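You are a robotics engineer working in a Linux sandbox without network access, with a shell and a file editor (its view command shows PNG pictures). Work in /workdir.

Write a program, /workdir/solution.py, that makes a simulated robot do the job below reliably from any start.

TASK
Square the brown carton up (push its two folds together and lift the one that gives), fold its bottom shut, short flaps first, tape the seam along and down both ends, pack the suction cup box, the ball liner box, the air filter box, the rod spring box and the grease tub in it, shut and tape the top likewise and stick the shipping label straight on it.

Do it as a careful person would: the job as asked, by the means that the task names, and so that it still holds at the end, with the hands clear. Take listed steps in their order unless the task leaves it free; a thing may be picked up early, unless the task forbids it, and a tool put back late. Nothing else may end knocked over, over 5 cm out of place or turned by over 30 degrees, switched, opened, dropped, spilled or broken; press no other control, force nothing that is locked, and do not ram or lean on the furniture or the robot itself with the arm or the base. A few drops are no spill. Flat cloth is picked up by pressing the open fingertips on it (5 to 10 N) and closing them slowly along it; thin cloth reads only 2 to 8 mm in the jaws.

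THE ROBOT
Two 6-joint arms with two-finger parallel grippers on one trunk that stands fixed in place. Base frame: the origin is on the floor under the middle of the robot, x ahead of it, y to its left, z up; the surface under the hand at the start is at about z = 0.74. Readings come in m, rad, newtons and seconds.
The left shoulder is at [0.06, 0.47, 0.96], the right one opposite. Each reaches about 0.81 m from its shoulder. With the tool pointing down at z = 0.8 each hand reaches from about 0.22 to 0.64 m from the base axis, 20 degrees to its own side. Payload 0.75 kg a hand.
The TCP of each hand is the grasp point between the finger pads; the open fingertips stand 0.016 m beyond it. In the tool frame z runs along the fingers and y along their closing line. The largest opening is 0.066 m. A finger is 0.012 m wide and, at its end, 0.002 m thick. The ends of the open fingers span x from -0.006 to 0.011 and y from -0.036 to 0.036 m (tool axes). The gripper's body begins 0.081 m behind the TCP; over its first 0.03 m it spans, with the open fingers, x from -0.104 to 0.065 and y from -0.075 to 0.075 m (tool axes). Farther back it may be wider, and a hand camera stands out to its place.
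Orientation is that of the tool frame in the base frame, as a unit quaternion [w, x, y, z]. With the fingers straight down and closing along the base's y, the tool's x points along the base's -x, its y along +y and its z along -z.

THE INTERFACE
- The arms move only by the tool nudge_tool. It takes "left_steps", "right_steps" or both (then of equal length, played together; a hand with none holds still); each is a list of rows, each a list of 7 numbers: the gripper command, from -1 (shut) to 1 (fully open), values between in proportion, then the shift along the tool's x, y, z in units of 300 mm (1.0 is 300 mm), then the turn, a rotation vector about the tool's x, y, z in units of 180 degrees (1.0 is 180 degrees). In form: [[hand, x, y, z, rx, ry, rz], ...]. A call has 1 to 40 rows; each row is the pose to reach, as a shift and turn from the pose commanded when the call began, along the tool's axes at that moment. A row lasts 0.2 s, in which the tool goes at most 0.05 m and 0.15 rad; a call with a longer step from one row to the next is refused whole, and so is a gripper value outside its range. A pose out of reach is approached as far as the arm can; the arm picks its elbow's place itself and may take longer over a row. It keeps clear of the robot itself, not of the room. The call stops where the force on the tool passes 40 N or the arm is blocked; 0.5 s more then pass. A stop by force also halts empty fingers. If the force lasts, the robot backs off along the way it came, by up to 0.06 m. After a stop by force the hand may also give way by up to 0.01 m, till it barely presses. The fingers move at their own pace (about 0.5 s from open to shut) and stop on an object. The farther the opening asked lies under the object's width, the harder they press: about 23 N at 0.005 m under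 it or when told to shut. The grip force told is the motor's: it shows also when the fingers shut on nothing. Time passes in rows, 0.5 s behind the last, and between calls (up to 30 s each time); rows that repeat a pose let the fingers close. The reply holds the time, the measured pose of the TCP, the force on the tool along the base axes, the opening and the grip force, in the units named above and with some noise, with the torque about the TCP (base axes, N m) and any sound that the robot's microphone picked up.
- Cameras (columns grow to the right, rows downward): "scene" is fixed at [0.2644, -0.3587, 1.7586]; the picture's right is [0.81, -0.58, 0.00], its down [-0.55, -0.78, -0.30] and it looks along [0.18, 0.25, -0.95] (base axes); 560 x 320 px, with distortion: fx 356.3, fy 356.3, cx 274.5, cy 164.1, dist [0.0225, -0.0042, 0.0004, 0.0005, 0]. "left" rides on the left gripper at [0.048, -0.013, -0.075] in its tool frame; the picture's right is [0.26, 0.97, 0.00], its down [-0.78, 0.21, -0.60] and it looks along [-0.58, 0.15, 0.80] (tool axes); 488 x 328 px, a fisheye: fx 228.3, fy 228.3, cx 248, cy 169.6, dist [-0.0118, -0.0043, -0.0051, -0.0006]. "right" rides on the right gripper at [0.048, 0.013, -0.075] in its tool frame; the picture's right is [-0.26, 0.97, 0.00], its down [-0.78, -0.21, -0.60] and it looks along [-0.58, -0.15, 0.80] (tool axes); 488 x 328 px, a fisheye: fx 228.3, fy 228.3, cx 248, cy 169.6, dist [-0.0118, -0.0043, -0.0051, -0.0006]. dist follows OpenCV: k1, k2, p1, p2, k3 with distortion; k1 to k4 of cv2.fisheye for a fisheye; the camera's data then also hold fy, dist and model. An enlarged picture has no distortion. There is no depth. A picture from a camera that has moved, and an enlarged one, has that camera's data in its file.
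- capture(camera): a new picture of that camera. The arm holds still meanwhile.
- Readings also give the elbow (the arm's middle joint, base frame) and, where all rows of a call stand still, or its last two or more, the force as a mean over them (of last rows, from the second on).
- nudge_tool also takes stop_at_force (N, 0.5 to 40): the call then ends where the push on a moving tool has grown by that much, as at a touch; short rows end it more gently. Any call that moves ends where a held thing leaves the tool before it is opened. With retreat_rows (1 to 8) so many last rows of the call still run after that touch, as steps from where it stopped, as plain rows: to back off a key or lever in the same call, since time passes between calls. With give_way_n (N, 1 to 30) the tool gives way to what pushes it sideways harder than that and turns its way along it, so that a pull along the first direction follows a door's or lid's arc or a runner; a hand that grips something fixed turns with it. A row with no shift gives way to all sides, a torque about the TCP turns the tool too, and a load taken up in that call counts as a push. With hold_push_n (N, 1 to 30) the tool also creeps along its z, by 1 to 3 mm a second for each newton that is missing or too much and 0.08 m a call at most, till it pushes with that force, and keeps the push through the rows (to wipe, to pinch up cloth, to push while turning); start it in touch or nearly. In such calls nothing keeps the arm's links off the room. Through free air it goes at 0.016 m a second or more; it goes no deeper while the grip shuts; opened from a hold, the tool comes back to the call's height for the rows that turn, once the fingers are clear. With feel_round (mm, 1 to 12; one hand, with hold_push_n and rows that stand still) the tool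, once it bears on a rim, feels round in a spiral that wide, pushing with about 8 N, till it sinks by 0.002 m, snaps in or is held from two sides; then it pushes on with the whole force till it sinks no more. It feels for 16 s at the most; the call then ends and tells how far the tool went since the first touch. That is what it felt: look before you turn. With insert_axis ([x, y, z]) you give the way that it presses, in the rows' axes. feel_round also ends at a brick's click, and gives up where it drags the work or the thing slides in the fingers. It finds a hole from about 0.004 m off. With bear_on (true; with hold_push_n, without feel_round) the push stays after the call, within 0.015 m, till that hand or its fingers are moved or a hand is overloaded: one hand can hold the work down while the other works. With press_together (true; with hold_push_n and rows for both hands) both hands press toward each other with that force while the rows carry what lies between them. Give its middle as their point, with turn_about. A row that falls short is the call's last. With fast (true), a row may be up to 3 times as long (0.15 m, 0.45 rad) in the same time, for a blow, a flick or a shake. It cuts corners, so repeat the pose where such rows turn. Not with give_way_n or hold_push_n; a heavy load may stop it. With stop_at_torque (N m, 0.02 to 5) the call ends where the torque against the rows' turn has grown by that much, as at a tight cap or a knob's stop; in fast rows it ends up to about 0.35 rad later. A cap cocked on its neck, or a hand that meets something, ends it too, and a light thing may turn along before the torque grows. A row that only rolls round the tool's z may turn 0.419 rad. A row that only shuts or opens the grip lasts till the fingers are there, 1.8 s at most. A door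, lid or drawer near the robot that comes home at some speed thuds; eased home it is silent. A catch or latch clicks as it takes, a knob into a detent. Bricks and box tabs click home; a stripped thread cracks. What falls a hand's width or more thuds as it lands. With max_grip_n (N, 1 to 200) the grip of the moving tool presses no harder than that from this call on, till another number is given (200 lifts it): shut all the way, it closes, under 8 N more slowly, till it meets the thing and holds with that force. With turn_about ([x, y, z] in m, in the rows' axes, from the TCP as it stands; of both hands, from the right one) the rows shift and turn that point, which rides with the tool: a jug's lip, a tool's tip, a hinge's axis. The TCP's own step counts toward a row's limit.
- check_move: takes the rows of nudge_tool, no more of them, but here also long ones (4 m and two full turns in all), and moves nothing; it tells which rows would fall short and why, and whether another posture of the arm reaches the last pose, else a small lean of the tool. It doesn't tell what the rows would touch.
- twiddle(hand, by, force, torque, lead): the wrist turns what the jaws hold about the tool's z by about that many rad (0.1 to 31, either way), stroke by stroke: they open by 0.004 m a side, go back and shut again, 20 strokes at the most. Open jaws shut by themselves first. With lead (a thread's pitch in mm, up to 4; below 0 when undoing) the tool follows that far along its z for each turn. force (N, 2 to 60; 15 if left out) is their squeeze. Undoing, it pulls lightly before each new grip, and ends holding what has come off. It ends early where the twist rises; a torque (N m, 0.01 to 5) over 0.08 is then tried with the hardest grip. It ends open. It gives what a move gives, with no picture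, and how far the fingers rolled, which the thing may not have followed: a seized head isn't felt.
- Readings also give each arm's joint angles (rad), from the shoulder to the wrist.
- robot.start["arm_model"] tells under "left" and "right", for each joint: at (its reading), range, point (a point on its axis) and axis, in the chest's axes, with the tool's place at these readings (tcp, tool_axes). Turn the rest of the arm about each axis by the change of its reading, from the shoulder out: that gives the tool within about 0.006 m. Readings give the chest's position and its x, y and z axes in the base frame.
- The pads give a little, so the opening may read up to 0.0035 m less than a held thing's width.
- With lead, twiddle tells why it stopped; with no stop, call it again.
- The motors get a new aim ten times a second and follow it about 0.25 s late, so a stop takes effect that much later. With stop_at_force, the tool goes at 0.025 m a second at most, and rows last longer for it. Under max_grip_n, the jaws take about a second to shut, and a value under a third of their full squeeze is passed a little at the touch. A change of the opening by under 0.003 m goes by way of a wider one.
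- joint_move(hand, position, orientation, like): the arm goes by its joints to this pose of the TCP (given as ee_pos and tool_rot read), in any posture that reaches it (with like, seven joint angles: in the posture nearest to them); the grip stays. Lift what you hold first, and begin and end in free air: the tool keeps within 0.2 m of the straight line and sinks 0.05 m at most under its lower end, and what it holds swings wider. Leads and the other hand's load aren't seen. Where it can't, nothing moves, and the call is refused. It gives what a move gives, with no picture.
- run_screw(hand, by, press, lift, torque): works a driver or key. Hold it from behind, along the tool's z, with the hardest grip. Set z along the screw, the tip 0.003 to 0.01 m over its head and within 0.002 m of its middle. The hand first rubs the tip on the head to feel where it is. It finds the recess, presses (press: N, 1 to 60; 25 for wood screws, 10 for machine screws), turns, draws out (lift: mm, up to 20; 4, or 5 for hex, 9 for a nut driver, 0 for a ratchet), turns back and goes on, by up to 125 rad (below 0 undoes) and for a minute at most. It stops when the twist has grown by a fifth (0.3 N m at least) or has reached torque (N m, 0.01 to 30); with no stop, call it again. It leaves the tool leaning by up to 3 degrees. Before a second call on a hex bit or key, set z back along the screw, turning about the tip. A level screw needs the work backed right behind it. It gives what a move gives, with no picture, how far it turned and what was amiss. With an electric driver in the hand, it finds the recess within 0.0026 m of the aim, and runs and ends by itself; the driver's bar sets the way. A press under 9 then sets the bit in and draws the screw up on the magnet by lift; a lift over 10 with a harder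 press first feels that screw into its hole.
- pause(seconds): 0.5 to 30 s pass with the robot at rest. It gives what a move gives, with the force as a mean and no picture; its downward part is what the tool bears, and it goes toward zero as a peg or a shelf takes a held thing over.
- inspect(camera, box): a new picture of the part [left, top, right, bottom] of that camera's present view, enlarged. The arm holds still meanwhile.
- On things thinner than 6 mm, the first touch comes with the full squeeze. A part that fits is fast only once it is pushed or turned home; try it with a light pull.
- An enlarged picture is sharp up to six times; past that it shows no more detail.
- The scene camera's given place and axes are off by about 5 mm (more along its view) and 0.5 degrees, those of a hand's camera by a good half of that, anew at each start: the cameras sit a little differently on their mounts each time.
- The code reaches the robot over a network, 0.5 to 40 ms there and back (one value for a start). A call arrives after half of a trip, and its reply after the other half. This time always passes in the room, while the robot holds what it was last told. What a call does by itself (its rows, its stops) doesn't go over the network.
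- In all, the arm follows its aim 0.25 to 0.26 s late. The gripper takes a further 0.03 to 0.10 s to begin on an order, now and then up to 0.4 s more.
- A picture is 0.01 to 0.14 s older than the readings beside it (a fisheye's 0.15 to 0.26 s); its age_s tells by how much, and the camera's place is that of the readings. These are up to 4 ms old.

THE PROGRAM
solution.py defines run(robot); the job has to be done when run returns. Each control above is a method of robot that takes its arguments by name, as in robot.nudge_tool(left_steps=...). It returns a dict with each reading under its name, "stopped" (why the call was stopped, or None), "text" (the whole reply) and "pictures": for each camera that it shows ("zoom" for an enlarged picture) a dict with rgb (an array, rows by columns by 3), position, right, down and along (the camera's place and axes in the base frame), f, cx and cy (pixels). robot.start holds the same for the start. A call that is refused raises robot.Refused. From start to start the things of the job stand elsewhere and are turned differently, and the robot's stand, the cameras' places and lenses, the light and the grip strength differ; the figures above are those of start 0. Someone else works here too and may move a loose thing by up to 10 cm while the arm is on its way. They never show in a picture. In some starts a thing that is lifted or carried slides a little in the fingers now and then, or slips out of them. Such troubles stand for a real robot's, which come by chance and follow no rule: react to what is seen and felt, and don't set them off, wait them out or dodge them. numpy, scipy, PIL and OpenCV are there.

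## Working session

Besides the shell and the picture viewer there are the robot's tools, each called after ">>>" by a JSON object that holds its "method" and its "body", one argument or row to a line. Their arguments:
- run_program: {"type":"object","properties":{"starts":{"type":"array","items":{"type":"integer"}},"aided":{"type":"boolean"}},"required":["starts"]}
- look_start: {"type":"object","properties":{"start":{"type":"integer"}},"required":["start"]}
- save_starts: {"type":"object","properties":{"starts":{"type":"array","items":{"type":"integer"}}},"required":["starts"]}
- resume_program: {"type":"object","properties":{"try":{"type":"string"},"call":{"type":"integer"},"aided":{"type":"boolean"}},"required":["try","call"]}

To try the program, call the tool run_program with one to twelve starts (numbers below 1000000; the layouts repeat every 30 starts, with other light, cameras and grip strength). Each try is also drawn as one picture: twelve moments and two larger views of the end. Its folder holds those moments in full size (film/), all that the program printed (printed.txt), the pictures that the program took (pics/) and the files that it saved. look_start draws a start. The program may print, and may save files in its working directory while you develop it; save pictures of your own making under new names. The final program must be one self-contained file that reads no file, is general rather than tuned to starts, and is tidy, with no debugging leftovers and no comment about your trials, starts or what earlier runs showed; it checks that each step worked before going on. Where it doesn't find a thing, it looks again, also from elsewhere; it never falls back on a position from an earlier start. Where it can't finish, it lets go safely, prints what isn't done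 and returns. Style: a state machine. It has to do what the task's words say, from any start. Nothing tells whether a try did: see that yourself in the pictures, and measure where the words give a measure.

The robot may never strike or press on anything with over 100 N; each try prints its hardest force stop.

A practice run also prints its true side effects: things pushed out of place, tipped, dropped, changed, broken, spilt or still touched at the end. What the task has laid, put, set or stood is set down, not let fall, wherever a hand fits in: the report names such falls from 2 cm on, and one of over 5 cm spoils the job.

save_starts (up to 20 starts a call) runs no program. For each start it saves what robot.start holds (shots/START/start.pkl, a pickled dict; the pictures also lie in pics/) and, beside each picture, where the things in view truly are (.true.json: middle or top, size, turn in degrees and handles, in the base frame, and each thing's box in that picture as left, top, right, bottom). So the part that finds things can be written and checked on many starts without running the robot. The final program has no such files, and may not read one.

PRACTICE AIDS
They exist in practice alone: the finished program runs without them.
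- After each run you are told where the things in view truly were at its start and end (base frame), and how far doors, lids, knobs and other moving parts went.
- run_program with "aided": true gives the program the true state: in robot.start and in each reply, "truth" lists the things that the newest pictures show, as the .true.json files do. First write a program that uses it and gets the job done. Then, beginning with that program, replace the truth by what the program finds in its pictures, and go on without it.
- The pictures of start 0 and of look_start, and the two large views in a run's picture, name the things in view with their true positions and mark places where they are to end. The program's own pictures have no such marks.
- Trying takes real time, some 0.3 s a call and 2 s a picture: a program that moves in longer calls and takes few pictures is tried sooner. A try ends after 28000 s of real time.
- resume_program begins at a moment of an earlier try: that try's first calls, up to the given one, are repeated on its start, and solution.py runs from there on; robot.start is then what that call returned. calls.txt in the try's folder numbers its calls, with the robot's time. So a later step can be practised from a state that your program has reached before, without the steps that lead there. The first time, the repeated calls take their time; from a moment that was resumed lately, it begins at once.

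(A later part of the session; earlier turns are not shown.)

```bash
cd /workdir; cat f/b_arms.py; cat tmp/seg.sh; cat tmp/off.py
```

```text
# ---------------------------------------------------------------- the arms

HANDS = ('left', 'right')
OTHER = {'left': 'right', 'right': 'left'}
OPEN = 0.066
WAIST_TORQUE = 9.6
TIP = V(0.0025, 0, 0.016)                               # the fingertips in the tool frame
SAG = V(0.013, 0.003, 0.003, 0.015, 0.015, 0.03)            # rad that a joint yields to 1 N m
STICK = V(0.003, 0.010, 0.006, 0.0015, 0.0015, 0.004)   # rad that a joint loses to friction
PALM = [block(*spans, scale=0.001) for spans in (
    ((-19, 19), (-75, 75), (-81, -100)), ((19, 62), (-26, 26), (-70, -92)), ((-115, -60), (-25, 25), (-92, -140)),
    ((-60, -19), (-15, 15), (-85, -115)), ((-30, 30), (-32, 32), (-100, -230)))]
PALM_POINTS = np.vstack([skin(box, step) for box, step in zip(PALM, (0.015, 0.015, 0.018, 0.02, 0.035))])
FINGER_POINTS = np.vstack([[V(x, y, 16 - 61 * s) / 1000 for s in np.linspace(0, 1, 8)
                            for x in np.linspace(-1.5 - 19 * s, 6 + 22 * s, 3) for y in (6 * s, 2 + 22 * s)],
                           skin(block((-20, 29), (6, 24), (-45, -81), 0.001), 0.02)])
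LINK_POINTS = 0.036 * np.vstack([np.eye(3), -np.eye(3), CORNERS / math.sqrt(3)])
PLATFORM = block((-0.4, 0.19), (-0.6, 0.6), (0, 0.83))


def tip_at(point, R, opening=None, tip=TIP):
    """The key that puts the fingertips on a point."""
    return (point - R @ tip, R) if opening is None else (point - R @ tip, R, opening)


def hand_points(p, R, opening):
    finger = FINGER_POINTS + LEFT * opening / 2
    return p + np.vstack([PALM_POINTS, finger, finger * V(1, -1, 1)]) @ R.T


class Kinematics:
    """A waist, a shoulder, an elbow and a spherical wrist."""
    JOINTS = [0, 1, 3, 4, 5, 6]

    def __init__(self, model, chest):
        at, points, self.limits = (np.array(model[key])[self.JOINTS] for key in ('at', 'point', 'range'))
        mirror = model['axis'][0][2]
        self.sign = V(mirror, 1, 1, mirror, 1, mirror)
        self.shoulder = points[1] + chest
        self.upper = (rmat(UP * mirror * at[0]) @ rmat(LEFT * at[1])).T @ (points[2] - points[1]) * V(1, 0, 1)
        self.fore, self.hand = norm(points[4] - points[2]), norm(model['tcp'] - points[4])

    def chain(self, q):
        """The tool's pose, a point on each joint's axis, and the axes."""
        q = q * self.sign
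        waist = rmat(UP * q[0])
        elbow = self.shoulder + waist @ rmat(LEFT * q[1]) @ self.upper
        fore = waist @ rmat(LEFT * (q[1] + q[2]))
        wrist = elbow + self.fore * fore[:, 2]
        bent = fore @ rmat(UP * q[3]) @ rmat(LEFT * q[4])
        R = bent @ rmat(UP * q[5])
        points = np.array([self.shoulder, self.shoulder, elbow, (elbow + 2 * wrist) / 3, wrist, wrist + 0.105 * R[:, 2]])
        axes = np.array([UP, waist[:, 1], waist[:, 1], fore[:, 2], bent[:, 1], R[:, 2]]) * self.sign[:, None]
        return wrist + self.hand * R[:, 2], R, points, axes

    def pose(self, q):
        return self.chain(q)[:2]

    def postures(self, p, R):
        """The postures with the elbow up that reach a pose: one for each way that the wrist can bend."""
        w = p - self.hand * R[:, 2] - self.shoulder
        upper, offset = norm(self.upper), math.atan2(self.upper[0], self.upper[2])
        c = (w @ w - upper ** 2 - self.fore ** 2) / (2 * upper * self.fore)
        if abs(c) > 0.975:
            return []
        waist, elbow = math.atan2(w[1], w[0]), math.acos(c) + offset
        lift = math.acos(w[2] / norm(w)) - math.atan2(self.fore * math.sqrt(1 - c * c), upper + self.fore * c) - offset
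        M = (rmat(UP * waist) @ rmat(LEFT * (lift + elbow))).T @ R
        bend = math.acos(min(1, max(-1, M[2, 2])))
        found = [self.sign * V(waist, lift, elbow, math.atan2(s * M[1, 2], s * M[0, 2]), s * bend,
                               math.atan2(s * M[2, 1], -s * M[2, 0])) for s in (1, -1)]
        return [q for q in found if self.slack(q) > 0]

    def slack(self, q):
        """How far the posture is from the nearest joint limit."""
        return min((q - self.limits[:, 0]).min(), (self.limits[:, 1] - q).min()) - 0.06

    def ease(self, q):
        """How far the posture is from a limit, a straight elbow or a straight wrist, up to plenty."""
        return min(self.slack(q), q[2] - 0.42, abs(q[4]) - 0.15, 0.5)

    def nearest(self, p, R, q):
        return min(self.postures(p, R), key=lambda other: np.abs(other - q).sum(), default=None)

    def torques(self, q, push):
        """What the arm's weight and the answer to a push of the tool ask of each joint."""
        p, R, points, axes = self.chain(q)
        masses = ((0.8, 0.3 * points[1] + 0.7 * points[2]), (0.33, 0.45 * points[2] + 0.55 * points[3]),
                  (0.4, (points[3] + points[4]) / 2), (0.1, (points[4] + points[5]) / 2),
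                  (0.55, p - R @ V(0.008, 0, 0.115)))
        torque = (np.cross(push, p - points) * axes).sum(1)
        for n, (mass, centre) in enumerate(masses, 2):
            lever = centre - points[:n]
            torque[:n] += 9.81 * mass * (lever[:, 0] * axes[:n, 1] - lever[:, 1] * axes[:n, 0])
        return torque


class Arm:
    """One arm: its readings, the errors of its joints, and what it was last told."""

    def __init__(self, name, start):
        self.name = name
        self.kin = Kinematics(start['arm_model'][name], V(*start['chest position']))
        self.offsets = np.zeros(6)      # true joint angles less the readings
        self.load = []                  # boxes that it carries, in the tool frame
        self.read(start)
        self.give_up_aim(sagging=True)
        self.opening = self.width

    def read(self, reply):
        name = self.name
        self.read_pose = V(*reply[name + '_ee_pos']), Rotation.from_quat(np.roll(reply[name + '_tool_rot'], -1)).as_matrix()
        self.angles = V(*reply[name + '_joint angles'])[Kinematics.JOINTS]
        self.width, self.force = reply[name + '_grip_width'], V(*reply[name + '_force'])

    def give_up_aim(self, sagging=False):
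        """Take the present posture as the aim, as the robot does when a move ends early."""
        self.stick, self.trim, self.push = np.zeros(6), np.zeros(6), np.zeros(3)
        self.aim = self.angles + self.offsets
        self.told = self.command(self.aim) if sagging else self.read_pose

    def command(self, q):
        """The pose to ask for, so that the soft joints come to rest in the true posture q."""
        q = q - self.offsets
        return self.kin.pose(q - SAG * self.kin.torques(q, self.push) + self.stick + self.trim)

    def rows(self, plan):
        """The rows of one call for a plan, as far as they turn the tool by less than half a turn."""
        p0, R0 = self.told
        rows = ([min(1.0, 2 * opening / OPEN - 1), *((p - p0) @ R0 / 0.3).tolist(), *(rvec(R0.T @ R) / math.pi).tolist()]
                for (p, R), opening, _ in plan)
        return list(itertools.takewhile(lambda row: math.hypot(*row[4:]) < 0.9, rows))

    @property
    def pose(self):
        (p, R), (p0, R0), (p1, R1) = self.read_pose, self.kin.pose(self.angles), self.kin.pose(self.angles + self.offsets)
        return p + p1 - p0, R1 @ R0.T @ R

    @property
    def goal(self):
        return self.kin.pose(self.aim)

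    @property
    def tip(self):
        p, R = self.pose
        return p + R @ TIP

    @property
    def lag(self):
        """How far the tool is held off its goal."""
        return self.pose[0] - self.goal[0]

    def points(self, q, opening=None):
        """Points on the hand, the back of the elbow, the forearm and the load in a posture."""
        p, R, joints, axes = self.kin.chain(q)
        parts = [hand_points(p, R, self.opening if opening is None else opening),
                 joints[2] + 0.06 * cross(unit(joints[2] - joints[1]), axes[1]) + LINK_POINTS]
        parts += [joints[2] + (joints[4] - joints[2]) * share + LINK_POINTS for share in np.linspace(0, 1, 6)]
        return np.vstack(parts + [p + skin(box, 0.03) @ R.T for box in self.load])

    def strength(self, point, direction):
        """How hard the waist can push there in a level direction."""
        return WAIST_TORQUE / max(0.3, abs(cross(point - self.kin.shoulder, direction)[2]))

    def boxes(self, q=None, bare=False):
        p, R, joints, axes = self.kin.chain(self.aim if q is None else q)
        fingers = [block(x, (s * self.width / 2, s * (self.width / 2 + thick)), z) for s in (1, -1)
                   for x, thick, z in (((-0.01, 0.018), 0.012, (-0.015, 0.016)), ((-0.02, 0.029), 0.024, (-0.081, -0.015)))]
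        links = [Box((a + b) / 2, frame(b - a, axes[1]), V(width, 0.035, norm(b - a) / 2 + 0.03))
                 for a, b, width in ((joints[1], joints[2], 0.055), (joints[2], joints[4], 0.04))]
        return placed(PALM + fingers + ([] if bare else self.load), p, R) + links

    def follow(self, keys, q, step=0.25):
        """The postures along keys from the posture q on, or None where the arm cannot follow them."""
        way = []
        for p, R, *_ in keys:
            p0, R0 = self.kin.pose(q)
            turn = rvec(R @ R0.T)
            count = math.ceil(max(norm(p - p0) / 0.2, norm(turn), 1e-6) / step)
            for share in np.arange(1, count + 1) / count:
                last, q = q, self.kin.nearest(p0 + share * (p - p0), rmat(share * turn) @ R0, q)
                if q is None or np.abs(q - last).max() > 1.0:
                    return None
            way.append(q)
        return way


class Arms:
    """Both arms, moved in true coordinates."""

    def __init__(self, robot):
        self.robot = robot
        self.left, self.right = Arm('left', robot.start), Arm('right', robot.start)
        self.shoulders, self.heard = (self.left.kin.shoulder, self.right.kin.shoulder), []

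    def __getitem__(self, hand):
        return getattr(self, hand)

    def call(self, hands, control, **arguments):
        """Run a control of the robot; a move that ends early is a Trouble."""
        try:
            reply = getattr(self.robot, control)(**arguments)
        except self.robot.Refused as refusal:
            raise Trouble(f'{control} was refused: {refusal}') from refusal
        self.left.read(reply)
        self.right.read(reply)
        lines = reply['text'].split('\n')
        self.heard += [sound for line in lines if line.startswith('heard: ') for sound in line[7:].split(', ')]
        short = [line for line in lines if 'out of reach' in line]
        if reply['stopped'] or short:
            for hand in hands:
                self[hand].give_up_aim(sagging=not reply['stopped'])
            raise Trouble(reply['stopped'] or short[0])

    def move(self, speed=0.12, turn=0.6, hold=0, **ways):
        """Move one hand or both through keys along straight lines; they pass their n-th keys together."""
        ways = {hand: [way] if isinstance(way, tuple) else list(way) for hand, way in ways.items()}
        count = max(map(len, ways.values()))
        for hand, way in ways.items():
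            keys = [(*self[hand].goal, self[hand].opening, self[hand].push)]
            for key in way + way[-1:] * (count - len(way)):
                keys.append((*key, *(keys[-1][2], np.zeros(3))[len(key) - 2:]))
            ways[hand] = keys
        spans = np.max([[max(norm(b[0] - a[0]) / speed, norm(rvec(b[1] @ a[1].T)) / turn, norm(b[3] - a[3]) / 12, 1e-3)
                         for a, b in zip(way, way[1:])] for way in ways.values()], axis=0)
        times = np.r_[0, np.cumsum(spans)]
        ticks = math.ceil(times[-1] / 0.2)
        phases = np.interp(np.r_[np.arange(1, ticks + 1) / ticks, np.ones(hold)] * times[-1], times, np.arange(count + 1))
        plans = {hand: self.plan(self[hand], way, phases) for hand, way in ways.items()}
        while any(plans.values()):
            rows = {hand: self[hand].rows(plan[:40]) for hand, plan in plans.items()}
            count = min(map(len, rows.values()))
            for hand, plan in plans.items():
                self[hand].opening = plan[count - 1][1]
            self.call(plans, 'nudge_tool', **{hand + '_steps': part[:count] for hand, part in rows.items()})
            for hand, plan in plans.items():
                self[hand].told, _, self[hand].aim = plan[count - 1]
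                del plan[:count]

    @staticmethod
    def plan(arm, keys, phases):
        """For each row: the pose to ask for, the opening and the true posture."""
        q, rows = arm.aim, []
        for phase in phases:
            n = min(len(keys) - 2, max(0, math.ceil(phase - 1e-9) - 1))
            (p0, R0, _, push0), (p1, R1, opening, push1), share = keys[n], keys[n + 1], phase - n
            last, q = q, arm.kin.nearest(p0 + share * (p1 - p0), rmat(share * rvec(R1 @ R0.T)) @ R0, q)
            if q is None or np.abs(q - last).max() > 0.9:
                raise Trouble(f'the {arm.name} hand cannot reach {p1.round(3)}')
            arm.stick, arm.push = np.clip(arm.stick + 2 * (q - last), -STICK, STICK), push0 + share * (push1 - push0)
            rows.append((arm.command(q), float(opening), q))
        return rows

    def grip(self, hand, opening, rows=4):
        self.move(**{hand: (*self[hand].goal, opening)}, hold=rows - 1)

    def limit_grip(self, hand, force):
        arm = self[hand]
        self.call([hand], 'nudge_tool', max_grip_n=force, **{hand + '_steps': arm.rows([(arm.told, arm.opening, arm.aim)] * 3)})

    def settle(self, *hands):
        """Take out what the hands lag in free air."""
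        for arm in map(self.__getitem__, hands):
            arm.trim = arm.trim + arm.aim - arm.angles - arm.offsets
        self.move(**{hand: self[hand].goal for hand in hands}, hold=1)

    def swing(self, hand, posture, step=1.5):
        """Go to a posture along the straight line between the joint angles, by other steps where the robot declines one."""
        arm = self[hand]
        start = arm.aim
        count = math.ceil(np.abs(posture - start).max() / step + 1e-9)
        for n in range(1, count + 1):
            q = start + (posture - start) * n / count
            if n < count and abs(q[4]) < 0.25:
                q[4] = math.copysign(0.25, posture[4])
            arm.stick, arm.trim, arm.push = STICK * np.sign(q - arm.aim), np.zeros(6), np.zeros(3)
            p, R = arm.command(q)
            try:
                self.call([hand], 'joint_move', hand=hand, position=p.tolist(), like=np.insert(q - arm.offsets, 2, 0).tolist(),
                          orientation=np.roll(Rotation.from_matrix(R).as_quat(), 1).tolist())
            except Trouble as trouble:
                if not trouble.__cause__ or (n == count and step < 0.5):
                    raise
                if n == count:
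                    self.swing(hand, posture, step / 2)
            else:
                arm.told, arm.aim = (p, R), q

    def glide(self, hand, posture):
        """The same at a gentle pace, with the wrist bent as it is."""
        arm = self[hand]
        count = math.ceil(np.abs(posture - arm.aim).max() / 0.12 + 1e-9)
        self.move(**{hand: [arm.kin.pose(q) for q in np.linspace(arm.aim, posture, count + 1)[1:]]}, speed=0.15, turn=0.5)

    def route(self, hand, posture, obstacles):
        """Postures that lead to this one clear of the obstacles and of the other arm."""
        arm = self[hand]
        solids = Solids(obstacles + self[OTHER[hand]].boxes())
        ends = [(q, solids.gap(arm.points(q))) for q in (arm.aim, posture)]

        def clear(q):
            wanted = min([0.03] + [min(gap - 0.003, 0.015) + 0.04 * np.abs(q - end).max() for end, gap in ends])
            return arm.kin.slack(q) > 0 and q[1] > min(-0.85, posture[1], arm.aim[1]) - 0.01 and solids.gap(arm.points(q)) > wanted

        def open_line(a, b):
            return all(map(clear, np.linspace(a, b, int(np.abs(a - b).max() / 0.05) + 2)[1:]))

        lifts = [V(0, -lift, 0, 0, 0, 0) for lift in (0, 0.15, 0.3, 0.5, 0.75, 1.0)]
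        starts = [arm.aim + lift for lift in lifts if open_line(arm.aim, arm.aim + lift)]
        goals = [posture + lift for lift in lifts if open_line(posture, posture + lift)]
        ways = sorted(([a, b] for a in starts for b in goals), key=lambda way: -way[0][1] - way[1][1])
        chance = np.random.default_rng(0)
        ways += [[a, (a + b) / 2 + chance.normal(0, V(0.4, 0.4, 0.4, 0.6, 0.5, 0.6)), b] for a, b in ways[:8] * 25]
        for way in ways:
            if all(map(clear, way)) and all(map(open_line, way, way[1:])):
                way = [arm.aim] + way + [posture]
                return [b for a, b in zip(way, way[1:]) if np.abs(a - b).max() > 1e-6]
        raise Trouble(f'there is no free way for the {hand} hand')
#!/bin/bash
# seg.sh RUN_START FROM TO [width]: log lines between two calls, without swings
awk -v a=$2 -v b=$3 '{n=($1=="==")?$2:$1; if(n ~ /^[0-9]+$/) cur=n+0; if(cur>=a && cur<=b && !($2=="s" && $0 !~ /C\(/)) print}' /workdir/runs/$1/out.txt | sed -E 's/^  //; s/ cpu[ =][0-9.]*//; s/rip rip/rip2/g; s/rip2 rip2/rip4/g; s/ TEAL\([^)]*\)[-0-9\/]*//; s/ true .* q / q /; s/ lag\(-?[0-3] -?[0-3] -?[0-3]\)//g; s/ F\(-?[0-7] -?[0-7] -?[0-7]\)//g; s/-0/0/g; s/ m / /; s/ >> ?$//; s/ \{.name.*//' | cut -c1-${4:-200}
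"""offline: J,L=restore('067_start9', call) gives a Dev job with the readings of that call"""
import sys,os,glob,pickle,zlib
os.environ['OMP_NUM_THREADS']=os.environ['OPENBLAS_NUM_THREADS']='1'
src=''.join(open(f).read() for f in sorted(glob.glob('/workdir/f/[a-z]_*.py')))
exec(compile(src,'all','exec'),globals())
from util import load
_logs={}
class Stub:
    start=None; truth={}; n=0; now={}
def restore(run,call):
    d=glob.glob(f'/workdir/runs/{run}')[0]
    if d not in _logs: _logs[d]=load(d)
    L=_logs[d]; n=max(k for k in (int(os.path.basename(f)[3:-4]) for f in glob.glob(d+'/ck_*.bin')) if k<=call)
    ck=pickle.loads(zlib.decompress(open(f'{d}/ck_{n}.bin','rb').read()))
    J=Dev(Stub(),ck); J.state=ck['state']; base=ck['n']-(n if os.path.exists(d+'/ck_0.bin') else 0)
    first=min(int(os.path.basename(f)[3:-4]) for f in glob.glob(d+'/ck_*.bin')); L=[None]*first+L
    for k in range(call,max(first-1,call-30),-1):
        if 'left_ee_pos' in L[k][2]:
            for h in HANDS: J.arms[h].read(L[k][2]); J.arms[h].aim=J.arms[h].angles+J.arms[h].offsets
            break
    return J,L
def zoom(J,L,call,masked=True): return J.shown(L[call][2]['pictures']['zoom'],masked)
def truth(L,call): return {t['name']:t for t in L[call][2].get('truth') or []}
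def draw(P,*pointsets,scale=1.5):
    im=cv2.resize(P.data['rgb'][...,::-1].copy(),None,fx=scale,fy=scale)
    for pts,c in zip(pointsets,[(255,0,255),(255,255,0),(0,255,0),(0,255,255)]*3):
        uv=pts if pts.shape[1]==2 else P.project(pts)
        for u in uv*scale: cv2.circle(im,tuple(int(round(a)) for a in u),1,c,-1)
    return im
```

```bash
cd /workdir; grep -v "^  " runs/072_start15/out.txt; awk '/^== .* square_up/{p=1} p' runs/072_start15/out.txt | cut -c1-220 | head -50
```

```text
== 0 survey t=0 cpu=1
== 7 show_fingers t=3 cpu=2
== 81 touch_table t=92 cpu=11
== 107 make_room t=130 cpu=13
== 112 slide_flat t=134 cpu=15
== 119 make_room t=149 cpu=16
== 126 slide_flat t=156 cpu=17
== 126 square_up t=156 cpu=17
== 148 stand_up t=196 cpu=18
stand_up: the opened carton is not to be seen
== 158 stand_up t=210 cpu=20
stand_up: the opened carton is not to be seen
== 165 stand_up t=219 cpu=23
stand_up: the opened carton is not to be seen
Not done: the job stopped at "stand_up" on the carton's bottom.
== 172 end t=227 cpu=25
TRUE (array([ 0.267, -0.196,  0.823]), 88.0, 'bw178 bt0 bb0 ft0')
== 126 square_up t=156 cpu=17
  127 s L (347 -38 841) lag(-1 1 1) F(-5 5 1) w0 
  129 s R (292 -460 840) lag(-0 1 -0) F(0 1 2) w0 
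  130 m L (347 -40 771) lag(-0 -1 1) F(0 -1 2) w66 | R (291 -461 769) lag(-1 -0 -1) F(1 1 2) w66 
  131 m L (347 -40 760) lag(-1 -0 2) F(0 -1 2) w66 
  132 m L (347 -40 743) lag(-1 -1 4) F(-3 6 8) w66 
  133 m L (347 -40 743) lag(-1 -1 8) F(-6 10 12) w66 
  134 m L (347 -40 743) lag(-1 -1 12) F(-9 18 19) w66 
  135 m L (348 -40 744) lag(0 -1 -1) F(3 -4 -3) w66 
  136 m R (291 -460 757) lag(-1 0 -1) F(1 1 2) w66 
  137 m R (290 -460 740) lag(-2 0 1) F(-2 1 13) w65 
  138 m R (291 -460 740) lag(-2 0 5) F(-7 -2 38) w66 
  139 m R (291 -461 741) lag(-1 -1 -0) F(2 -0 -4) w66 
  140 m L (347 -39 743) lag(-1 -0 2) F(-0 1 4) w66 
  141 m L (347 -51 744) lag(1 1 2) F(-4 16 8) w66 | R (293 -448 741) lag(-2 -0 1) F(-5 -10 2) w66 >> C(283 -161 824)83
  142 m L (348 -51 744) lag(2 1 2) F(0 22 12) w66 | R (295 -446 770) lag(0 -2 -0) F(-1 -19 -6) w66 >> bb5 lw11
  143 m L (307 -77 746) lag(-39 -25 4) F(-4 5 3) w66 | R (296 -424 807) lag(1 13 2) F(-0 -1 -3) w66 >> C(267 -196 823)88 bb0 lw2
  144 m L (318 -178 770) lag(-12 -7 5) F(-2 2 3) w66 | R (304 -374 882) lag(1 3 -1) F(-3 -4 1) w66 
  145 m L (348 -33 842) lag(-1 -1 -3) F(5 -5 -2) w66 | R (311 -330 864) lag(1 -2 0) F(-3 -4 0) w66 
  146 m R (313 -305 841) lag(-0 -1 1) F(-2 -3 2) w66 
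  147 m R (301 -390 893) lag(-1 1 3) F(4 2 -1) w66 
  148 m R (297 -409 941) lag(-3 2 1) F(0 1 -3) w66 
== 148 stand_up t=196 cpu=18
  149 s R (330 -460 1064) lag(-0 -0 0) F(0 -0 -2) w66 
  153 s L (330 358 1035) lag(-0 -2 1) F(4 -2 2) w66 
  155 s R (60 -159 1032) lag(0 1 -1) F(0 -4 -3) w66 
stand_up: the opened carton is not to be seen
  158 s R (330 -459 1064) lag(-1 1 0) F(2 1 1) w66 
== 158 stand_up t=210 cpu=20
  162 s R (60 -159 1032) lag(0 1 -2) F(1 -3 -2) w66 
stand_up: the opened carton is not to be seen
  165 s R (330 -460 1065) lag(0 0 1) F(3 1 2) w66 
== 165 stand_up t=219 cpu=23
  169 s R (61 -160 1032) lag(1 0 -2) F(0 -4 -2) w66 
stand_up: the opened carton is not to be seen
  172 s R (331 -459 1065) lag(0 1 2) F(5 1 2) w66 
Not done: the job stopped at "stand_up" on the carton's bottom.
== 172 end t=227 cpu=25
TRUE (array([ 0.267, -0.196,  0.823]), 88.0, 'bw178 bt0 bb0 ft0')
```

```bash
cd /workdir; grep -v "^  " runs/072_start7/out.txt | tr '\n' ';' | cut -c1-900; echo; grep -n "SEE carton\|ROLL\|WAY" runs/072_start7/out.txt | cut -c1-170; awk '/^== .* hold_flaps/{p=1} p' runs/072_start7/out.txt | cut -c1-200 | grep -v " s [LR]" | head -60
```

```text
== 0 survey t=0 cpu=1;== 7 show_fingers t=4 cpu=2;== 83 touch_table t=94 cpu=11;== 111 make_room t=134 cpu=13;== 131 slide_flat t=163 cpu=20;== 138 make_room t=176 cpu=21;== 143 slide_flat t=180 cpu=22;== 143 square_up t=180 cpu=22;== 164 stand_up t=220 cpu=23;== 179 fold_short t=248 cpu=24;== 193 fold_left t=272 cpu=28;== 219 fold_right t=321 cpu=30;== 233 hold_flaps t=346 cpu=33;== 239 take_gun t=356 cpu=34;== 253 tape t=376 cpu=34;tape: the seam is out of reach;== 293 fold_left t=490 cpu=40;== 298 hold_flaps t=499 cpu=43;hold_flaps: the work is out of the left hand's reach;== 302 fold_left t=505 cpu=44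;== 306 hold_flaps t=512 cpu=45;hold_flaps: the work is out of the left hand's reach;== 310 fold_left t=518 cpu=46;== 314 hold_flaps t=526 cpu=47;hold_flaps: the work is out of the left hand's reach;Not done: the job stopped at "hold_flaps" on the carton's bottom.;== 319 end t=534 cpu=49

158:  180 SEE carton (408 -115) yaw 103 skew 0 flaps [0. 0. 0. 0.] ERR (-5 6) 0.7 true rb0 lb-0 rw90 lw90 lt-0 rt-0 bb0 fb0 q 0.47 cpu 0.9
169:  193 SEE carton (405 -111) yaw 102 skew -1 flaps [70. 70.  0.  0.] ERR (-4 3) 0.0 true rb72 rw88 fb0 lw88 q 0.56 cpu 1.8
171:  194 SEE carton (405 -111) yaw 102 skew -1 flaps [70. 70.  0.  0.] ERR (-4 3) 0.1 true rb72 rw88 fb0 lw88 q 0.56 cpu 0.7
179:  203 SEE carton (388 -149) yaw 146 skew -3 flaps [70. 70.  0.  0.] ERR (-2 4) 0.6 true fb-0 rb72 rw88 lb67 q 0.50 cpu 0.9
196:  221 SEE carton (399 -145) yaw 148 skew -3 flaps [90. 90. 90.  0.] ERR (-2 3) 1.5 true bb90 rb90 bw92 lb90 fb-1 rw88 lw88 bt3 q 0.42 cpu 2.6
210:  234 SEE carton (398 -147) yaw 147 skew -2 flaps [90. 90. 90. 90.] ERR (-1 3) 1.2 true bb86 rb90 fb90 bw92 rw88 lb90 lw88 bt1 q 0.51 cpu 0.7
214:  WAY (0, 55)
232:  258 SEE carton (423 -170) yaw 146 skew 3 flaps [90. 90. 90. 90.] ERR (25 -17) 0.2 true lb90 lw88 fb89 bb90 bw92 rb90 lt-0 q 0.41 cpu 0.8
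233:  WAY (0, 55)
251:  ROLL rrrrrrrrrrrrs 12
252:  279 SEE carton (492 -113) yaw 142 skew 2 flaps [90. 90. 90. 90.] ERR (65 66) -11.8 true bb90 bw92 rb90 lb90 fb90 rw88 lw88 q 0.35 cpu 2.8
253:  WAY None
268:  295 SEE carton (427 -172) yaw 155 skew -2 flaps [90. 90. 53. 53.] ERR (0 4) 0.5 true fb90 rb90 lb90 ft1 q 0.52 cpu 3.0
273:  299 SEE carton (430 -169) yaw 157 skew -3 flaps [90. 90. 90. 90.] ERR (1 4) 1.8 true rb90 bb90 fb90 rw88 bw92 lb90 lw88 rt-0 q 0.41 cpu 0.7
279:  303 SEE carton (427 -171) yaw 156 skew -2 flaps [90. 90. 53. 53.] ERR (-0 4) 0.6 true fb90 rb90 lb90 ft-0 q 0.49 cpu 0.6
284:  307 SEE carton (429 -169) yaw 157 skew -3 flaps [90. 90. 90. 90.] ERR (0 4) 1.7 true rb90 bb90 fb90 rw88 bw92 lb90 lw88 rt-0 q 0.41 cpu 0.6
290:  311 SEE carton (427 -171) yaw 156 skew -2 flaps [90. 90. 53. 53.] ERR (-1 4) 0.8 true fb90 rb90 lb90 ft-1 q 0.49 cpu 0.7
295:  316 SEE carton (427 -168) yaw 157 skew -2 flaps [90. 90. 90. 90.] ERR (-2 5) 2.3 true rb90 bb90 fb90 rw88 bw92 lb90 lw88 rt-0 q 0.43 cpu 2.6
== 233 hold_flaps t=346 cpu=33
  234 SEE carton (398 -147) yaw 147 skew -2 flaps [90. 90. 90. 90.] ERR (-1 3) 1.2 true bb86 rb90 fb90 bw92 rw88 lb90 lw88 bt1 q 0.51 cpu 0.7
  237 m L (337 -109 944) lag(-2 0 2) F(-4 10 -1) w66 
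  238 m L (340 -113 928) lag(-0 -4 26) F(-5 3 18) w66 >> bb90
  WAY (0, 55)
  239 m R (369 -246 1025) lag(-0 1 1) F(6 6 1) w66 >> C(397 -152 916)146 ft3
== 239 take_gun t=356 cpu=34
  241 SEE tape gun (483 -461 772) yaw 12.0 q 0.00 cpu 0.3
  244 m R (415 -501 798) lag(-0 1 -0) F(1 0 3) w55 
  245 HAND tape gun (1 2)
  246 m R (412 -501 797) lag(-3 1 -2) F(-2 1 1) w55 
  247 m R (415 -502 754) lag(-0 -2 1) F(1 -0 2) w55 
  248 m R (416 -500 754) lag(0 -0 0) F(1 -2 1) w55 
  249 m R (416 -500 753) lag(-0 -0 -0) F(1 -2 3) w22 
  251 m R (529 -474 907) lag(-5 -1 -5) F(-6 0 -4) w22 >> GUN(554 -450 893)26/43
  252 m R (532 -474 998) lag(-2 -1 -9) F(2 1 -6) w22 >> GUN(558 -449 988)22/34
== 253 tape t=376 cpu=34
  255 m R (376 -214 1059) lag(0 -0 -6) F(3 5 -4) w22 >> GUN(414 -242 1063)-16/92
  256 m R (375 -214 1059) lag(-0 -0 -6) F(4 5 -4) w22 
  SEAT Seat(droop=54.25, along=-0.195, across=-0.00925) {'name': 'red tape gun', 'centre': [0.413, -0.243, 1.064], 'size': [0.307, 0.125, 0.058], 'yaw': -16.0, 'tilt': 91, 'foot_top_z': [0.95, 1.178],
  258 SEE carton (423 -170) yaw 146 skew 3 flaps [90. 90. 90. 90.] ERR (25 -17) 0.2 true lb90 lw88 fb89 bb90 bw92 rb90 lt-0 q 0.41 cpu 0.8
  WAY (0, 55)
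  259 m R (550 -236 1150) lag(-1 0 -7) F(-8 -2 -9) w22 >> GUN(566 -270 1121)-46/87
  260 m R (551 -235 1158) lag(0 1 -0) F(-9 -2 -10) w22 >> GUN(568 -268 1128)-43/88
  261 m R (586 -259 1053) lag(1 -0 2) F(-8 -1 -7) w22 >> GUN(596 -288 1018)-107/88
  262 m R (549 -219 1048) lag(-12 24 -3) F(10 3 -2) w22 >> GUN(560 -247 1013)-140/88
  263 m R (533 -209 1102) lag(-11 23 -3) F(1 -0 -7) w22 >> GUN(547 -239 1069)-56/88
  264 m R (516 -212 1101) lag(3 -1 -11) F(8 4 -0) w22 >> GUN(533 -245 1072)-49/87
  265 m R (456 -172 1113) lag(4 -2 1) F(7 2 3) w22 rip >> GUN(474 -206 1086)-45/87
  266 m L (364 16 981) lag(-1 -2 -1) F(3 -7 0) w66 >> C(399 -152 916)146
  269 m L (451 -129 949) lag(-0 -1 5) F(0 -1 2) w0 
  270 m L (454 -134 930) lag(3 -5 30) F(2 -3 11) w0 >> bt0
  272 m R (254 -36 1084) lag(2 -0 -0) F(0 -6 -1) w22 rip rip rip rip rip rip rip rip >> GUN(283 -73 1073)-40/87
  273 m R (155 28 977) lag(-3 1 -1) F(1 -6 -3) w22 >> GUN(186 -7 992)-38/89
  274 m R (186 5 974) lag(-8 2 -5) F(-7 9 -8) w22 rip >> C(427 -179 916)154 GUN(216 -30 987)-38/89
  275 m R (187 5 928) lag(-7 2 1) F(-6 3 -2) w22 rip rip >> GUN(217 -30 941)-38/89
  276 m R (191 4 1112) lag(-3 1 -4) F(-2 1 -6) w22 snap >> GUN(223 -34 1107)-40/87
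  277 m R (394 -130 1222) lag(-0 1 -1) F(-5 -6 -10) w22 >> GUN(417 -167 1197)-43/87
  ROLL rrrrrrrrrrrrs 12
  279 SEE carton (492 -113) yaw 142 skew 2 flaps [90. 90. 90. 90.] ERR (65 66) -11.8 true bb90 bw92 rb90 lb90 fb90 rw88 lw88 q 0.35 cpu 2.8
  WAY None
tape: the seam is out of reach
  280 m L (456 -133 930) lag(5 -4 30) F(1 -2 11) w12 
  281 m L (446 -96 976) lag(-1 -0 -5) F(0 -1 -4) w12 >> C(427 -176 916)155
  283 m R (395 -130 1262) lag(-0 1 -0) F(-5 -6 -12) w22 >> GUN(417 -167 1238)-43/87
  285 m R (515 -476 1033) lag(2 1 -0) F(9 -1 -3) w22 >> GUN(546 -454 1023)17/34
  286 m R (520 -476 965) lag(1 1 1) F(-5 1 -4) w22 >> GUN(549 -454 951)19/42
  287 m R (425 -501 758) lag(9 -1 4) F(1 -0 1) w22 >> GUN(461 -481 772)12/2
  288 m R (424 -500 758) lag(8 -0 4) F(1 -0 2) w50 
  289 m R (422 -500 879) lag(6 0 6) F(-0 0 -4) w50 
  290 m R (422 -501 881) lag(6 -1 7) F(-0 0 -3) w62 
  291 m R (413 -501 979) lag(4 0 6) F(0 1 -3) w62 
== 293 fold_left t=490 cpu=40
  295 SEE carton (427 -172) yaw 155 skew -2 flaps [90. 90. 53. 53.] ERR (0 4) 0.5 true fb90 rb90 lb90 ft1 q 0.52 cpu 3.0
  297 m R (455 -185 984) lag(1 -1 -0) F(8 5 2) w66 
  298 m R (458 -182 923) lag(3 2 17) F(1 0 19) w66 >> C(429 -173 916)155
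== 298 hold_flaps t=499 cpu=43
  299 SEE carton (430 -169) yaw 157 skew -3 flaps [90. 90. 90. 90.] ERR (1 4) 1.8 true rb90 bb90 fb90 rw88 bw92 lb90 lw88 rt-0 q 0.41 cpu 0.7
hold_flaps: the work is out of the left hand's reach
  300 m R (458 -182 923) lag(3 2 17) F(0 0 20) w66 
```

```bash
cd /workdir; sed -n 1,250p f/d_vision.py
```

```text
# ---------------------------------------------------------------- pictures

# hue, its tolerance and the least strength, in the plane of log(red / green) and log(green / blue)
TINTS = {'teal': (174, 14, 0.28), 'green': (142, 16, 0.25), 'blue': (235, 20, 0.3), 'red': (6, 20, 0.45),
         'yellow': (82, 11, 0.62), 'tape': (58, 24, 0.66)}
SHADE = {'teal': 14, 'green': 16}
DEPTHS = V(0.0005, 0.001, 0.002, 0.004)[:, None, None]
BINS = 12


def ramp(value):
    return np.clip(value + 0.5, 0, 1).astype(np.float32)


def sample(image, uv):
    points = uv.reshape(-1, 2).astype(np.float32)
    padded = np.resize(points, (len(points) // 1000 + 1, 1000, 2)) if len(points) > 1000 else points[None]
    return cv2.remap(image, padded, None, cv2.INTER_LINEAR).ravel()[:len(points)].reshape(uv.shape[:-1])


class Picture:
    """A picture, the true place of its camera, and which pixels the arms leave free."""

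    def __init__(self, data, turn, shift, blockers=()):
        self.data, self.size = data, V(*data['rgb'].shape[1::-1])
        self.focal, self.middle = V(data['f'], data.get('fy', data['f'])), V(data['cx'], data['cy'])
        self.fisheye, self.dist = data.get('model') == 'fisheye', data.get('dist', np.zeros(5))
        self.place(turn, shift)
        self.rgb = cv2.GaussianBlur(data['rgb'].astype(np.float32), (0, 0), 0.7)
        log = np.log(self.rgb + 8)
        self.colour = np.dstack([log.mean(2), log[..., 0] - log[..., 1], log[..., 1] - log[..., 2]])
        self.free, self.cache = np.ones(log.shape[:2], np.float32), {}
        if blockers:
            grid = np.dstack(np.meshgrid(*[np.linspace(0, n, int(n / 5)) for n in self.size]))
            hidden = Solids(blockers).hide(self.eye + 1.5 * self.rays(grid).reshape(-1, 3), self.eye, 0.003)
            self.free = cv2.resize(1 - hidden.reshape(grid.shape[:2]).astype(np.float32), log.shape[1::-1])
        if self.fisheye:
            fingers = self.tint('dark') * ramp((0.25 - np.hypot(self.colour[..., 1], self.colour[..., 2])) / 0.1)
            self.free *= 1 - cv2.dilate(cv2.erode(fingers, np.ones((5, 5))), np.ones((11, 11)))
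        self.free[:3] = self.free[-3:] = self.free[:, :3] = self.free[:, -3:] = 0

    def place(self, turn, shift):
        self.eye = self.data['position'] + shift
        self.axes = turn @ np.column_stack([self.data[name] for name in ('right', 'down', 'along')])

    def stretch(self, r):
        k = self.dist
        return 1 + r * r * (k[0] + r * r * (k[1] + r * r * (k[2] + r * r * k[3] if self.fisheye else k[4])))

    def project(self, points):
        local = (points - self.eye) @ self.axes
        side = np.linalg.norm(local[..., :2], axis=-1, keepdims=True) + 1e-12
        r = np.arctan2(side, local[..., 2:]) if self.fisheye else side / np.maximum(local[..., 2:], 1e-3)
        return self.middle + self.focal * local[..., :2] / side * r * self.stretch(np.minimum(r, 1.5))

    def rays(self, uv):
        plane = (uv - self.middle) / self.focal
        r = seen = np.linalg.norm(plane, axis=-1, keepdims=True) + 1e-12
        for _ in range(6):
            r = seen / self.stretch(np.minimum(r, 1.5))
        angle = r if self.fisheye else np.arctan(r)
        return np.concatenate([plane / seen * np.sin(angle), np.cos(angle)], -1) @ self.axes.T

    def on_plane(self, uv, z):
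        ray = self.rays(uv)
        return self.eye + ray * (z - self.eye[2]) / ray[..., 2:]

    def tint(self, name, slack=0):
        """How far each pixel has a colour, from 0 to 1; with slack, also as it looks in the shade."""
        if (name, slack) not in self.cache:
            light, a, b = self.colour.transpose(2, 0, 1)
            strength = np.hypot(a, b)
            if name == 'dark':
                level = ramp((48 - self.rgb.max(2) + 0.65 * self.rgb.min(2)) / 36)
            elif name == 'white':
                level = ramp((light - 4.85) / 0.5) * ramp((0.2 - strength) / 0.1)
            else:
                hue, tolerance, least = TINTS[name]
                off = abs(wrap(np.degrees(np.arctan2(b, a)) - hue + slack / 2))
                glare = np.interp(self.rgb.max(2), (180, 250), (1, 1 if name == 'tape' else 0.6))
                level = ramp((tolerance + slack - off) / 8) * ramp((strength - least * glare) / 0.2)
            if name != 'dark':
                filled = np.zeros_like(level)
                for contour in cv2.findContours((level > 0.4).astype(np.uint8), cv2.RETR_EXTERNAL, cv2.CHAIN_APPROX_SIMPLE)[0]:
                    hull = cv2.convexHull(contour)
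                    if cv2.contourArea(contour) > 0.55 * cv2.contourArea(hull) > 0:
                        cv2.fillConvexPoly(filled, hull, 1.0)
                level = np.maximum(level, cv2.erode(filled, np.ones((3, 3))))
            self.cache[name, slack] = level
        return self.cache[name, slack]

    def blobs(self, tint, z):
        """The patches of a colour, laid on a level plane: middle and area."""
        mask = cv2.morphologyEx((self.tint(tint) * self.free > 0.5).astype(np.uint8), cv2.MORPH_CLOSE, np.ones((3, 3)))
        found = []
        for contour in cv2.findContours(mask, cv2.RETR_EXTERNAL, cv2.CHAIN_APPROX_SIMPLE)[0]:
            if cv2.contourArea(contour) > 20 and self.rays(contour[:, 0])[:, 2].max() < -0.2:
                moments = cv2.moments(cv2.convexHull(self.on_plane(contour[:, 0], z)[:, :2].astype(np.float32) * 1000))
                found.append((V(moments['m10'], moments['m01']) / moments['m00'] / 1000, moments['m00'] / 1e6))
        return found

    def outline(self, vertices, loose=0):
        """Points on a convex body's outline, and outward steps of one metre; not between the last loose vertices."""
        uv = self.project(vertices)
        first = cv2.convexHull(uv.astype(np.float32), returnPoints=False)[:, 0]
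        second = np.roll(first, -1)
        side = uv[second] - uv[first]
        ends = np.r_[0, np.cumsum(np.linalg.norm(side, axis=1) * (np.minimum(first, second) < len(uv) - loose))]
        marks = (np.arange(72) + 0.5) / 72 * ends[-1]
        n = np.searchsorted(ends, marks) - 1
        points = uv[first[n]] + side[n] * ((marks - ends[n]) / np.diff(ends)[n])[:, None]
        normals = side[n, ::-1] * V(1, -1) / np.linalg.norm(side[n], axis=1, keepdims=True)
        return points, normals * self.focal[0] / norm(vertices.mean(0) - self.eye)

    def contrast(self, tint, points, normals):
        """For points of an outline: by how much more the colour shows inside than outside, and whether they are in view."""
        level, free = self.tint(tint, SHADE.get(tint, 0)), sample(self.free, points)
        steps = DEPTHS.reshape(-1, *[1] * points.ndim) * normals
        return (sample(level, points - steps) - sample(level, points + steps)).mean(0) * free, free

    def match(self, tint, vertices):
        """How well a body of one colour fits, and how much of its outline is in view."""
        points, normals = self.outline(vertices)
        contrast, free = self.contrast(tint, points, normals)
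        step = normals / norm(normals[0])
        inner, outer = (cv2.remap(self.colour, (points + s * step).astype(np.float32)[None], None, cv2.INTER_LINEAR)[0] for s in (-1, 1))
        sharp = np.linalg.norm(inner - outer, axis=1) * sample(self.tint(tint, SHADE.get(tint, 0)), points - 4 * step) * free
        return (contrast + np.sqrt(sharp)).mean() / 1.6, free.mean()

    def edges(self, blur):
        """For each direction across it, how much of an edge runs through each pixel, from 0 to 1."""
        if blur not in self.cache:
            smooth = cv2.GaussianBlur(self.colour * np.float32([1, 4, 3]), (0, 0), blur)
            gx, gy = (cv2.Sobel(smooth, cv2.CV_32F, *order) * (blur + 0.7) / 8 for order in ((1, 0), (0, 1)))
            xx, xy, yy = (gx * gx).sum(2), (gx * gy).sum(2), (gy * gy).sum(2)
            free = self.free * (1 - cv2.dilate(cv2.erode(ramp((self.tint('dark') - 0.6) * 5) * ramp(
                (0.2 - np.hypot(self.colour[..., 1], self.colour[..., 2])) / 0.05), np.ones((5, 5))), np.ones((11, 11))))
            layers = []
            for c, s, _ in map(heading, np.arange(BINS) * 180 / BINS):
                across = np.maximum(c * c * xx + 2 * c * s * xy + s * s * yy, 0)
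                strength = np.maximum(np.sqrt(across) - 1.5 * np.sqrt(np.maximum(xx + yy - across, 0)), 0)
                layers.append(strength / (strength + 0.04) * free)
            self.cache[blur] = np.vstack(layers).astype(np.float32)
        return self.cache[blur]

    def support(self, points, runs, blur, shifts=None):
        """How much of an edge shows at points of lines that run a given way; with shifts, for each of them."""
        uv = self.project(points)
        run = self.project(points + 0.001 * runs) - uv
        layer = np.round((np.arctan2(run[:, 1], run[:, 0]) / math.pi + 0.5) * BINS) % BINS
        if shifts is not None:
            uv = uv + sum(shifts[:, n, None, None] * (self.project(points + 0.01 * axis) - uv) / 0.01
                          for n, axis in enumerate((AHEAD, LEFT)))
        return sample(self.edges(blur), np.clip(uv, 0, self.size - 1) + layer[:, None] * V(0, self.size[1]))


def climb(score, start, steps, scales=(4, 2, 1, 0.5, 0.25)):
    """The nearest peak of a score."""
    x = np.array(start, float)
    best = score(x)
    for scale in scales:
        for _ in range(8):
            before = best
            for step in np.vstack([np.diag(steps), -np.diag(steps)]) * scale:
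                if step.any() and (value := score(x + step)) > best:
                    x, best = x + step, value
            if best == before:
                break
    return x


def grid(reach, step):
    line = np.arange(-reach, reach + step / 2, step)
    return np.dstack(np.meshgrid(line, line)).reshape(-1, 2)


# ---------------------------------------------------------------- finding things

def fit_room(picture):
    """The table's near edge, its left edge, and boxes for the table, the wall and what else stands there for good."""
    def plan(image, xs, ys):
        """An image laid on the table, with no value where it is hidden."""
        uv = picture.project(np.stack(np.meshgrid(xs, ys, [TABLE], indexing='ij'), -1)[:, :, 0])
        return np.ma.masked_where(sample(picture.free, uv) < 0.9, sample(image, uv))

    def edge(line, rows):
        """Where wood begins along a line."""
        level = np.ma.median(rows, axis=1)
        steps = [level[n:n + 4].mean() - level[n - 4:n].mean() for n in range(4, len(line) - 4)]
        return line[4 + np.argmax([step or 0 for step in steps])]

    wood = picture.colour[..., 1] + picture.colour[..., 2]
    xs, ys = np.arange(0.17, 0.42, 0.005), np.arange(0.42, -0.05, -0.005)
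    left = edge(ys, plan(wood, np.arange(0.4, 0.9, 0.01), ys).T)
    near = edge(xs, plan(wood, xs, left - np.arange(0.02, 0.85, 0.01)))
    xs, ys = np.arange(0.56, 0.95, 0.005), left - np.arange(0.2, 0.84, 0.01)
    bare = plan(wood, xs, ys)
    pale = (bare < np.ma.median(bare[:12]) / 2).filled(False) & (plan(picture.colour[..., 0], xs, ys) > 4.5).filled(False)
    sheet = cv2.morphologyEx(pale.astype(np.uint8), cv2.MORPH_OPEN, np.ones((3, 3)))
    fronts = np.column_stack([xs[sheet.argmax(0)], ys])[sheet.any(0)]
    room = [PLATFORM, block((near, 1.2), (left - 0.935, left), (0, TABLE)), block((near, 1.2), (left + 0.028, 1), (0, 0.81)),
            block((-0.5, 1.2), (left - 1.2, left - 0.935), (0, 2))]
    lines = [(np.abs(fronts @ heading(yaw)[:2] - away) < 0.008, yaw, away)
             for yaw in range(-20, 21, 2) for away in np.arange(0.5, 0.9, 0.004)]
    on_line, yaw, away = max(lines, key=lambda line: line[0].sum())
    if on_line.sum() >= 12:
        span = fronts[on_line] @ heading(yaw + 90)[:2]
        axes = rotz(yaw) @ rot(LEFT, -BOARD_SLOPE)
        foot = heading(yaw) * away + heading(yaw + 90) * (span.min() + span.max()) / 2 + UP * TABLE
        room.append(Box(foot + axes @ V(0.2, 0, -0.04), axes, V(0.205, np.ptp(span) / 2 + 0.04, 0.045)))
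    return near, left, room


def fit_good(picture, good, floor=TABLE):
    """The good's box, or None where it is not plainly seen."""
    def match(x):
        return picture.match(good.tint, good_shape(good, good_box(good, *x, floor)))

    found = []
    for middle, area in picture.blobs(good.tint, floor + good.size[2] / 1500):
        if 0.35 < area / (good.size[0] * good.size[1] / 1e6) < 2.8:
            yaw = max(range(0, 180, 10), key=lambda angle: match((*middle, angle))[0])
            x = climb(lambda x: match(x)[0], (*middle, yaw), V(0.001, 0.001, 0 if good == TUB else 2))
            score, seen = match(x)
            box = good_box(good, *x, floor)
            lid = picture.project(box.centre + (CORNERS * box.half * V(0.6, 0.6, 0)) @ box.axes.T + UP * box.half[2])
            if seen > 0.55 and score > 0.35 * seen and sample(picture.tint(good.tint), lid).mean() > 0.5:
                found.append((score, tuple(x)))
    return good_box(good, *max(found)[1], floor) if found else None


def fit_label(picture, z=LABEL_Z):
    """The label at a height, as a flat box whose x points away from the robot, or None."""
    def box(x):
        return Box(V(x[0], x[1], z), rotz(x[2]), LABEL_HALF)

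    def score(x):
        return picture.match('white', corners(box(x)))[0]

    found = []
    for middle, area in picture.blobs('white', z):
        if 0.5 < area / (4 * LABEL_HALF[0] * LABEL_HALF[1]) < 1.6:
            yaw = max(range(-90, 90, 5), key=lambda angle: score((*middle, angle)))
            found.append(climb(score, (*middle, yaw), V(0.001, 0.001, 1)))
    best = max(found, key=score, default=None)
    return box(best) if found and score(best) > 0.35 else None
```

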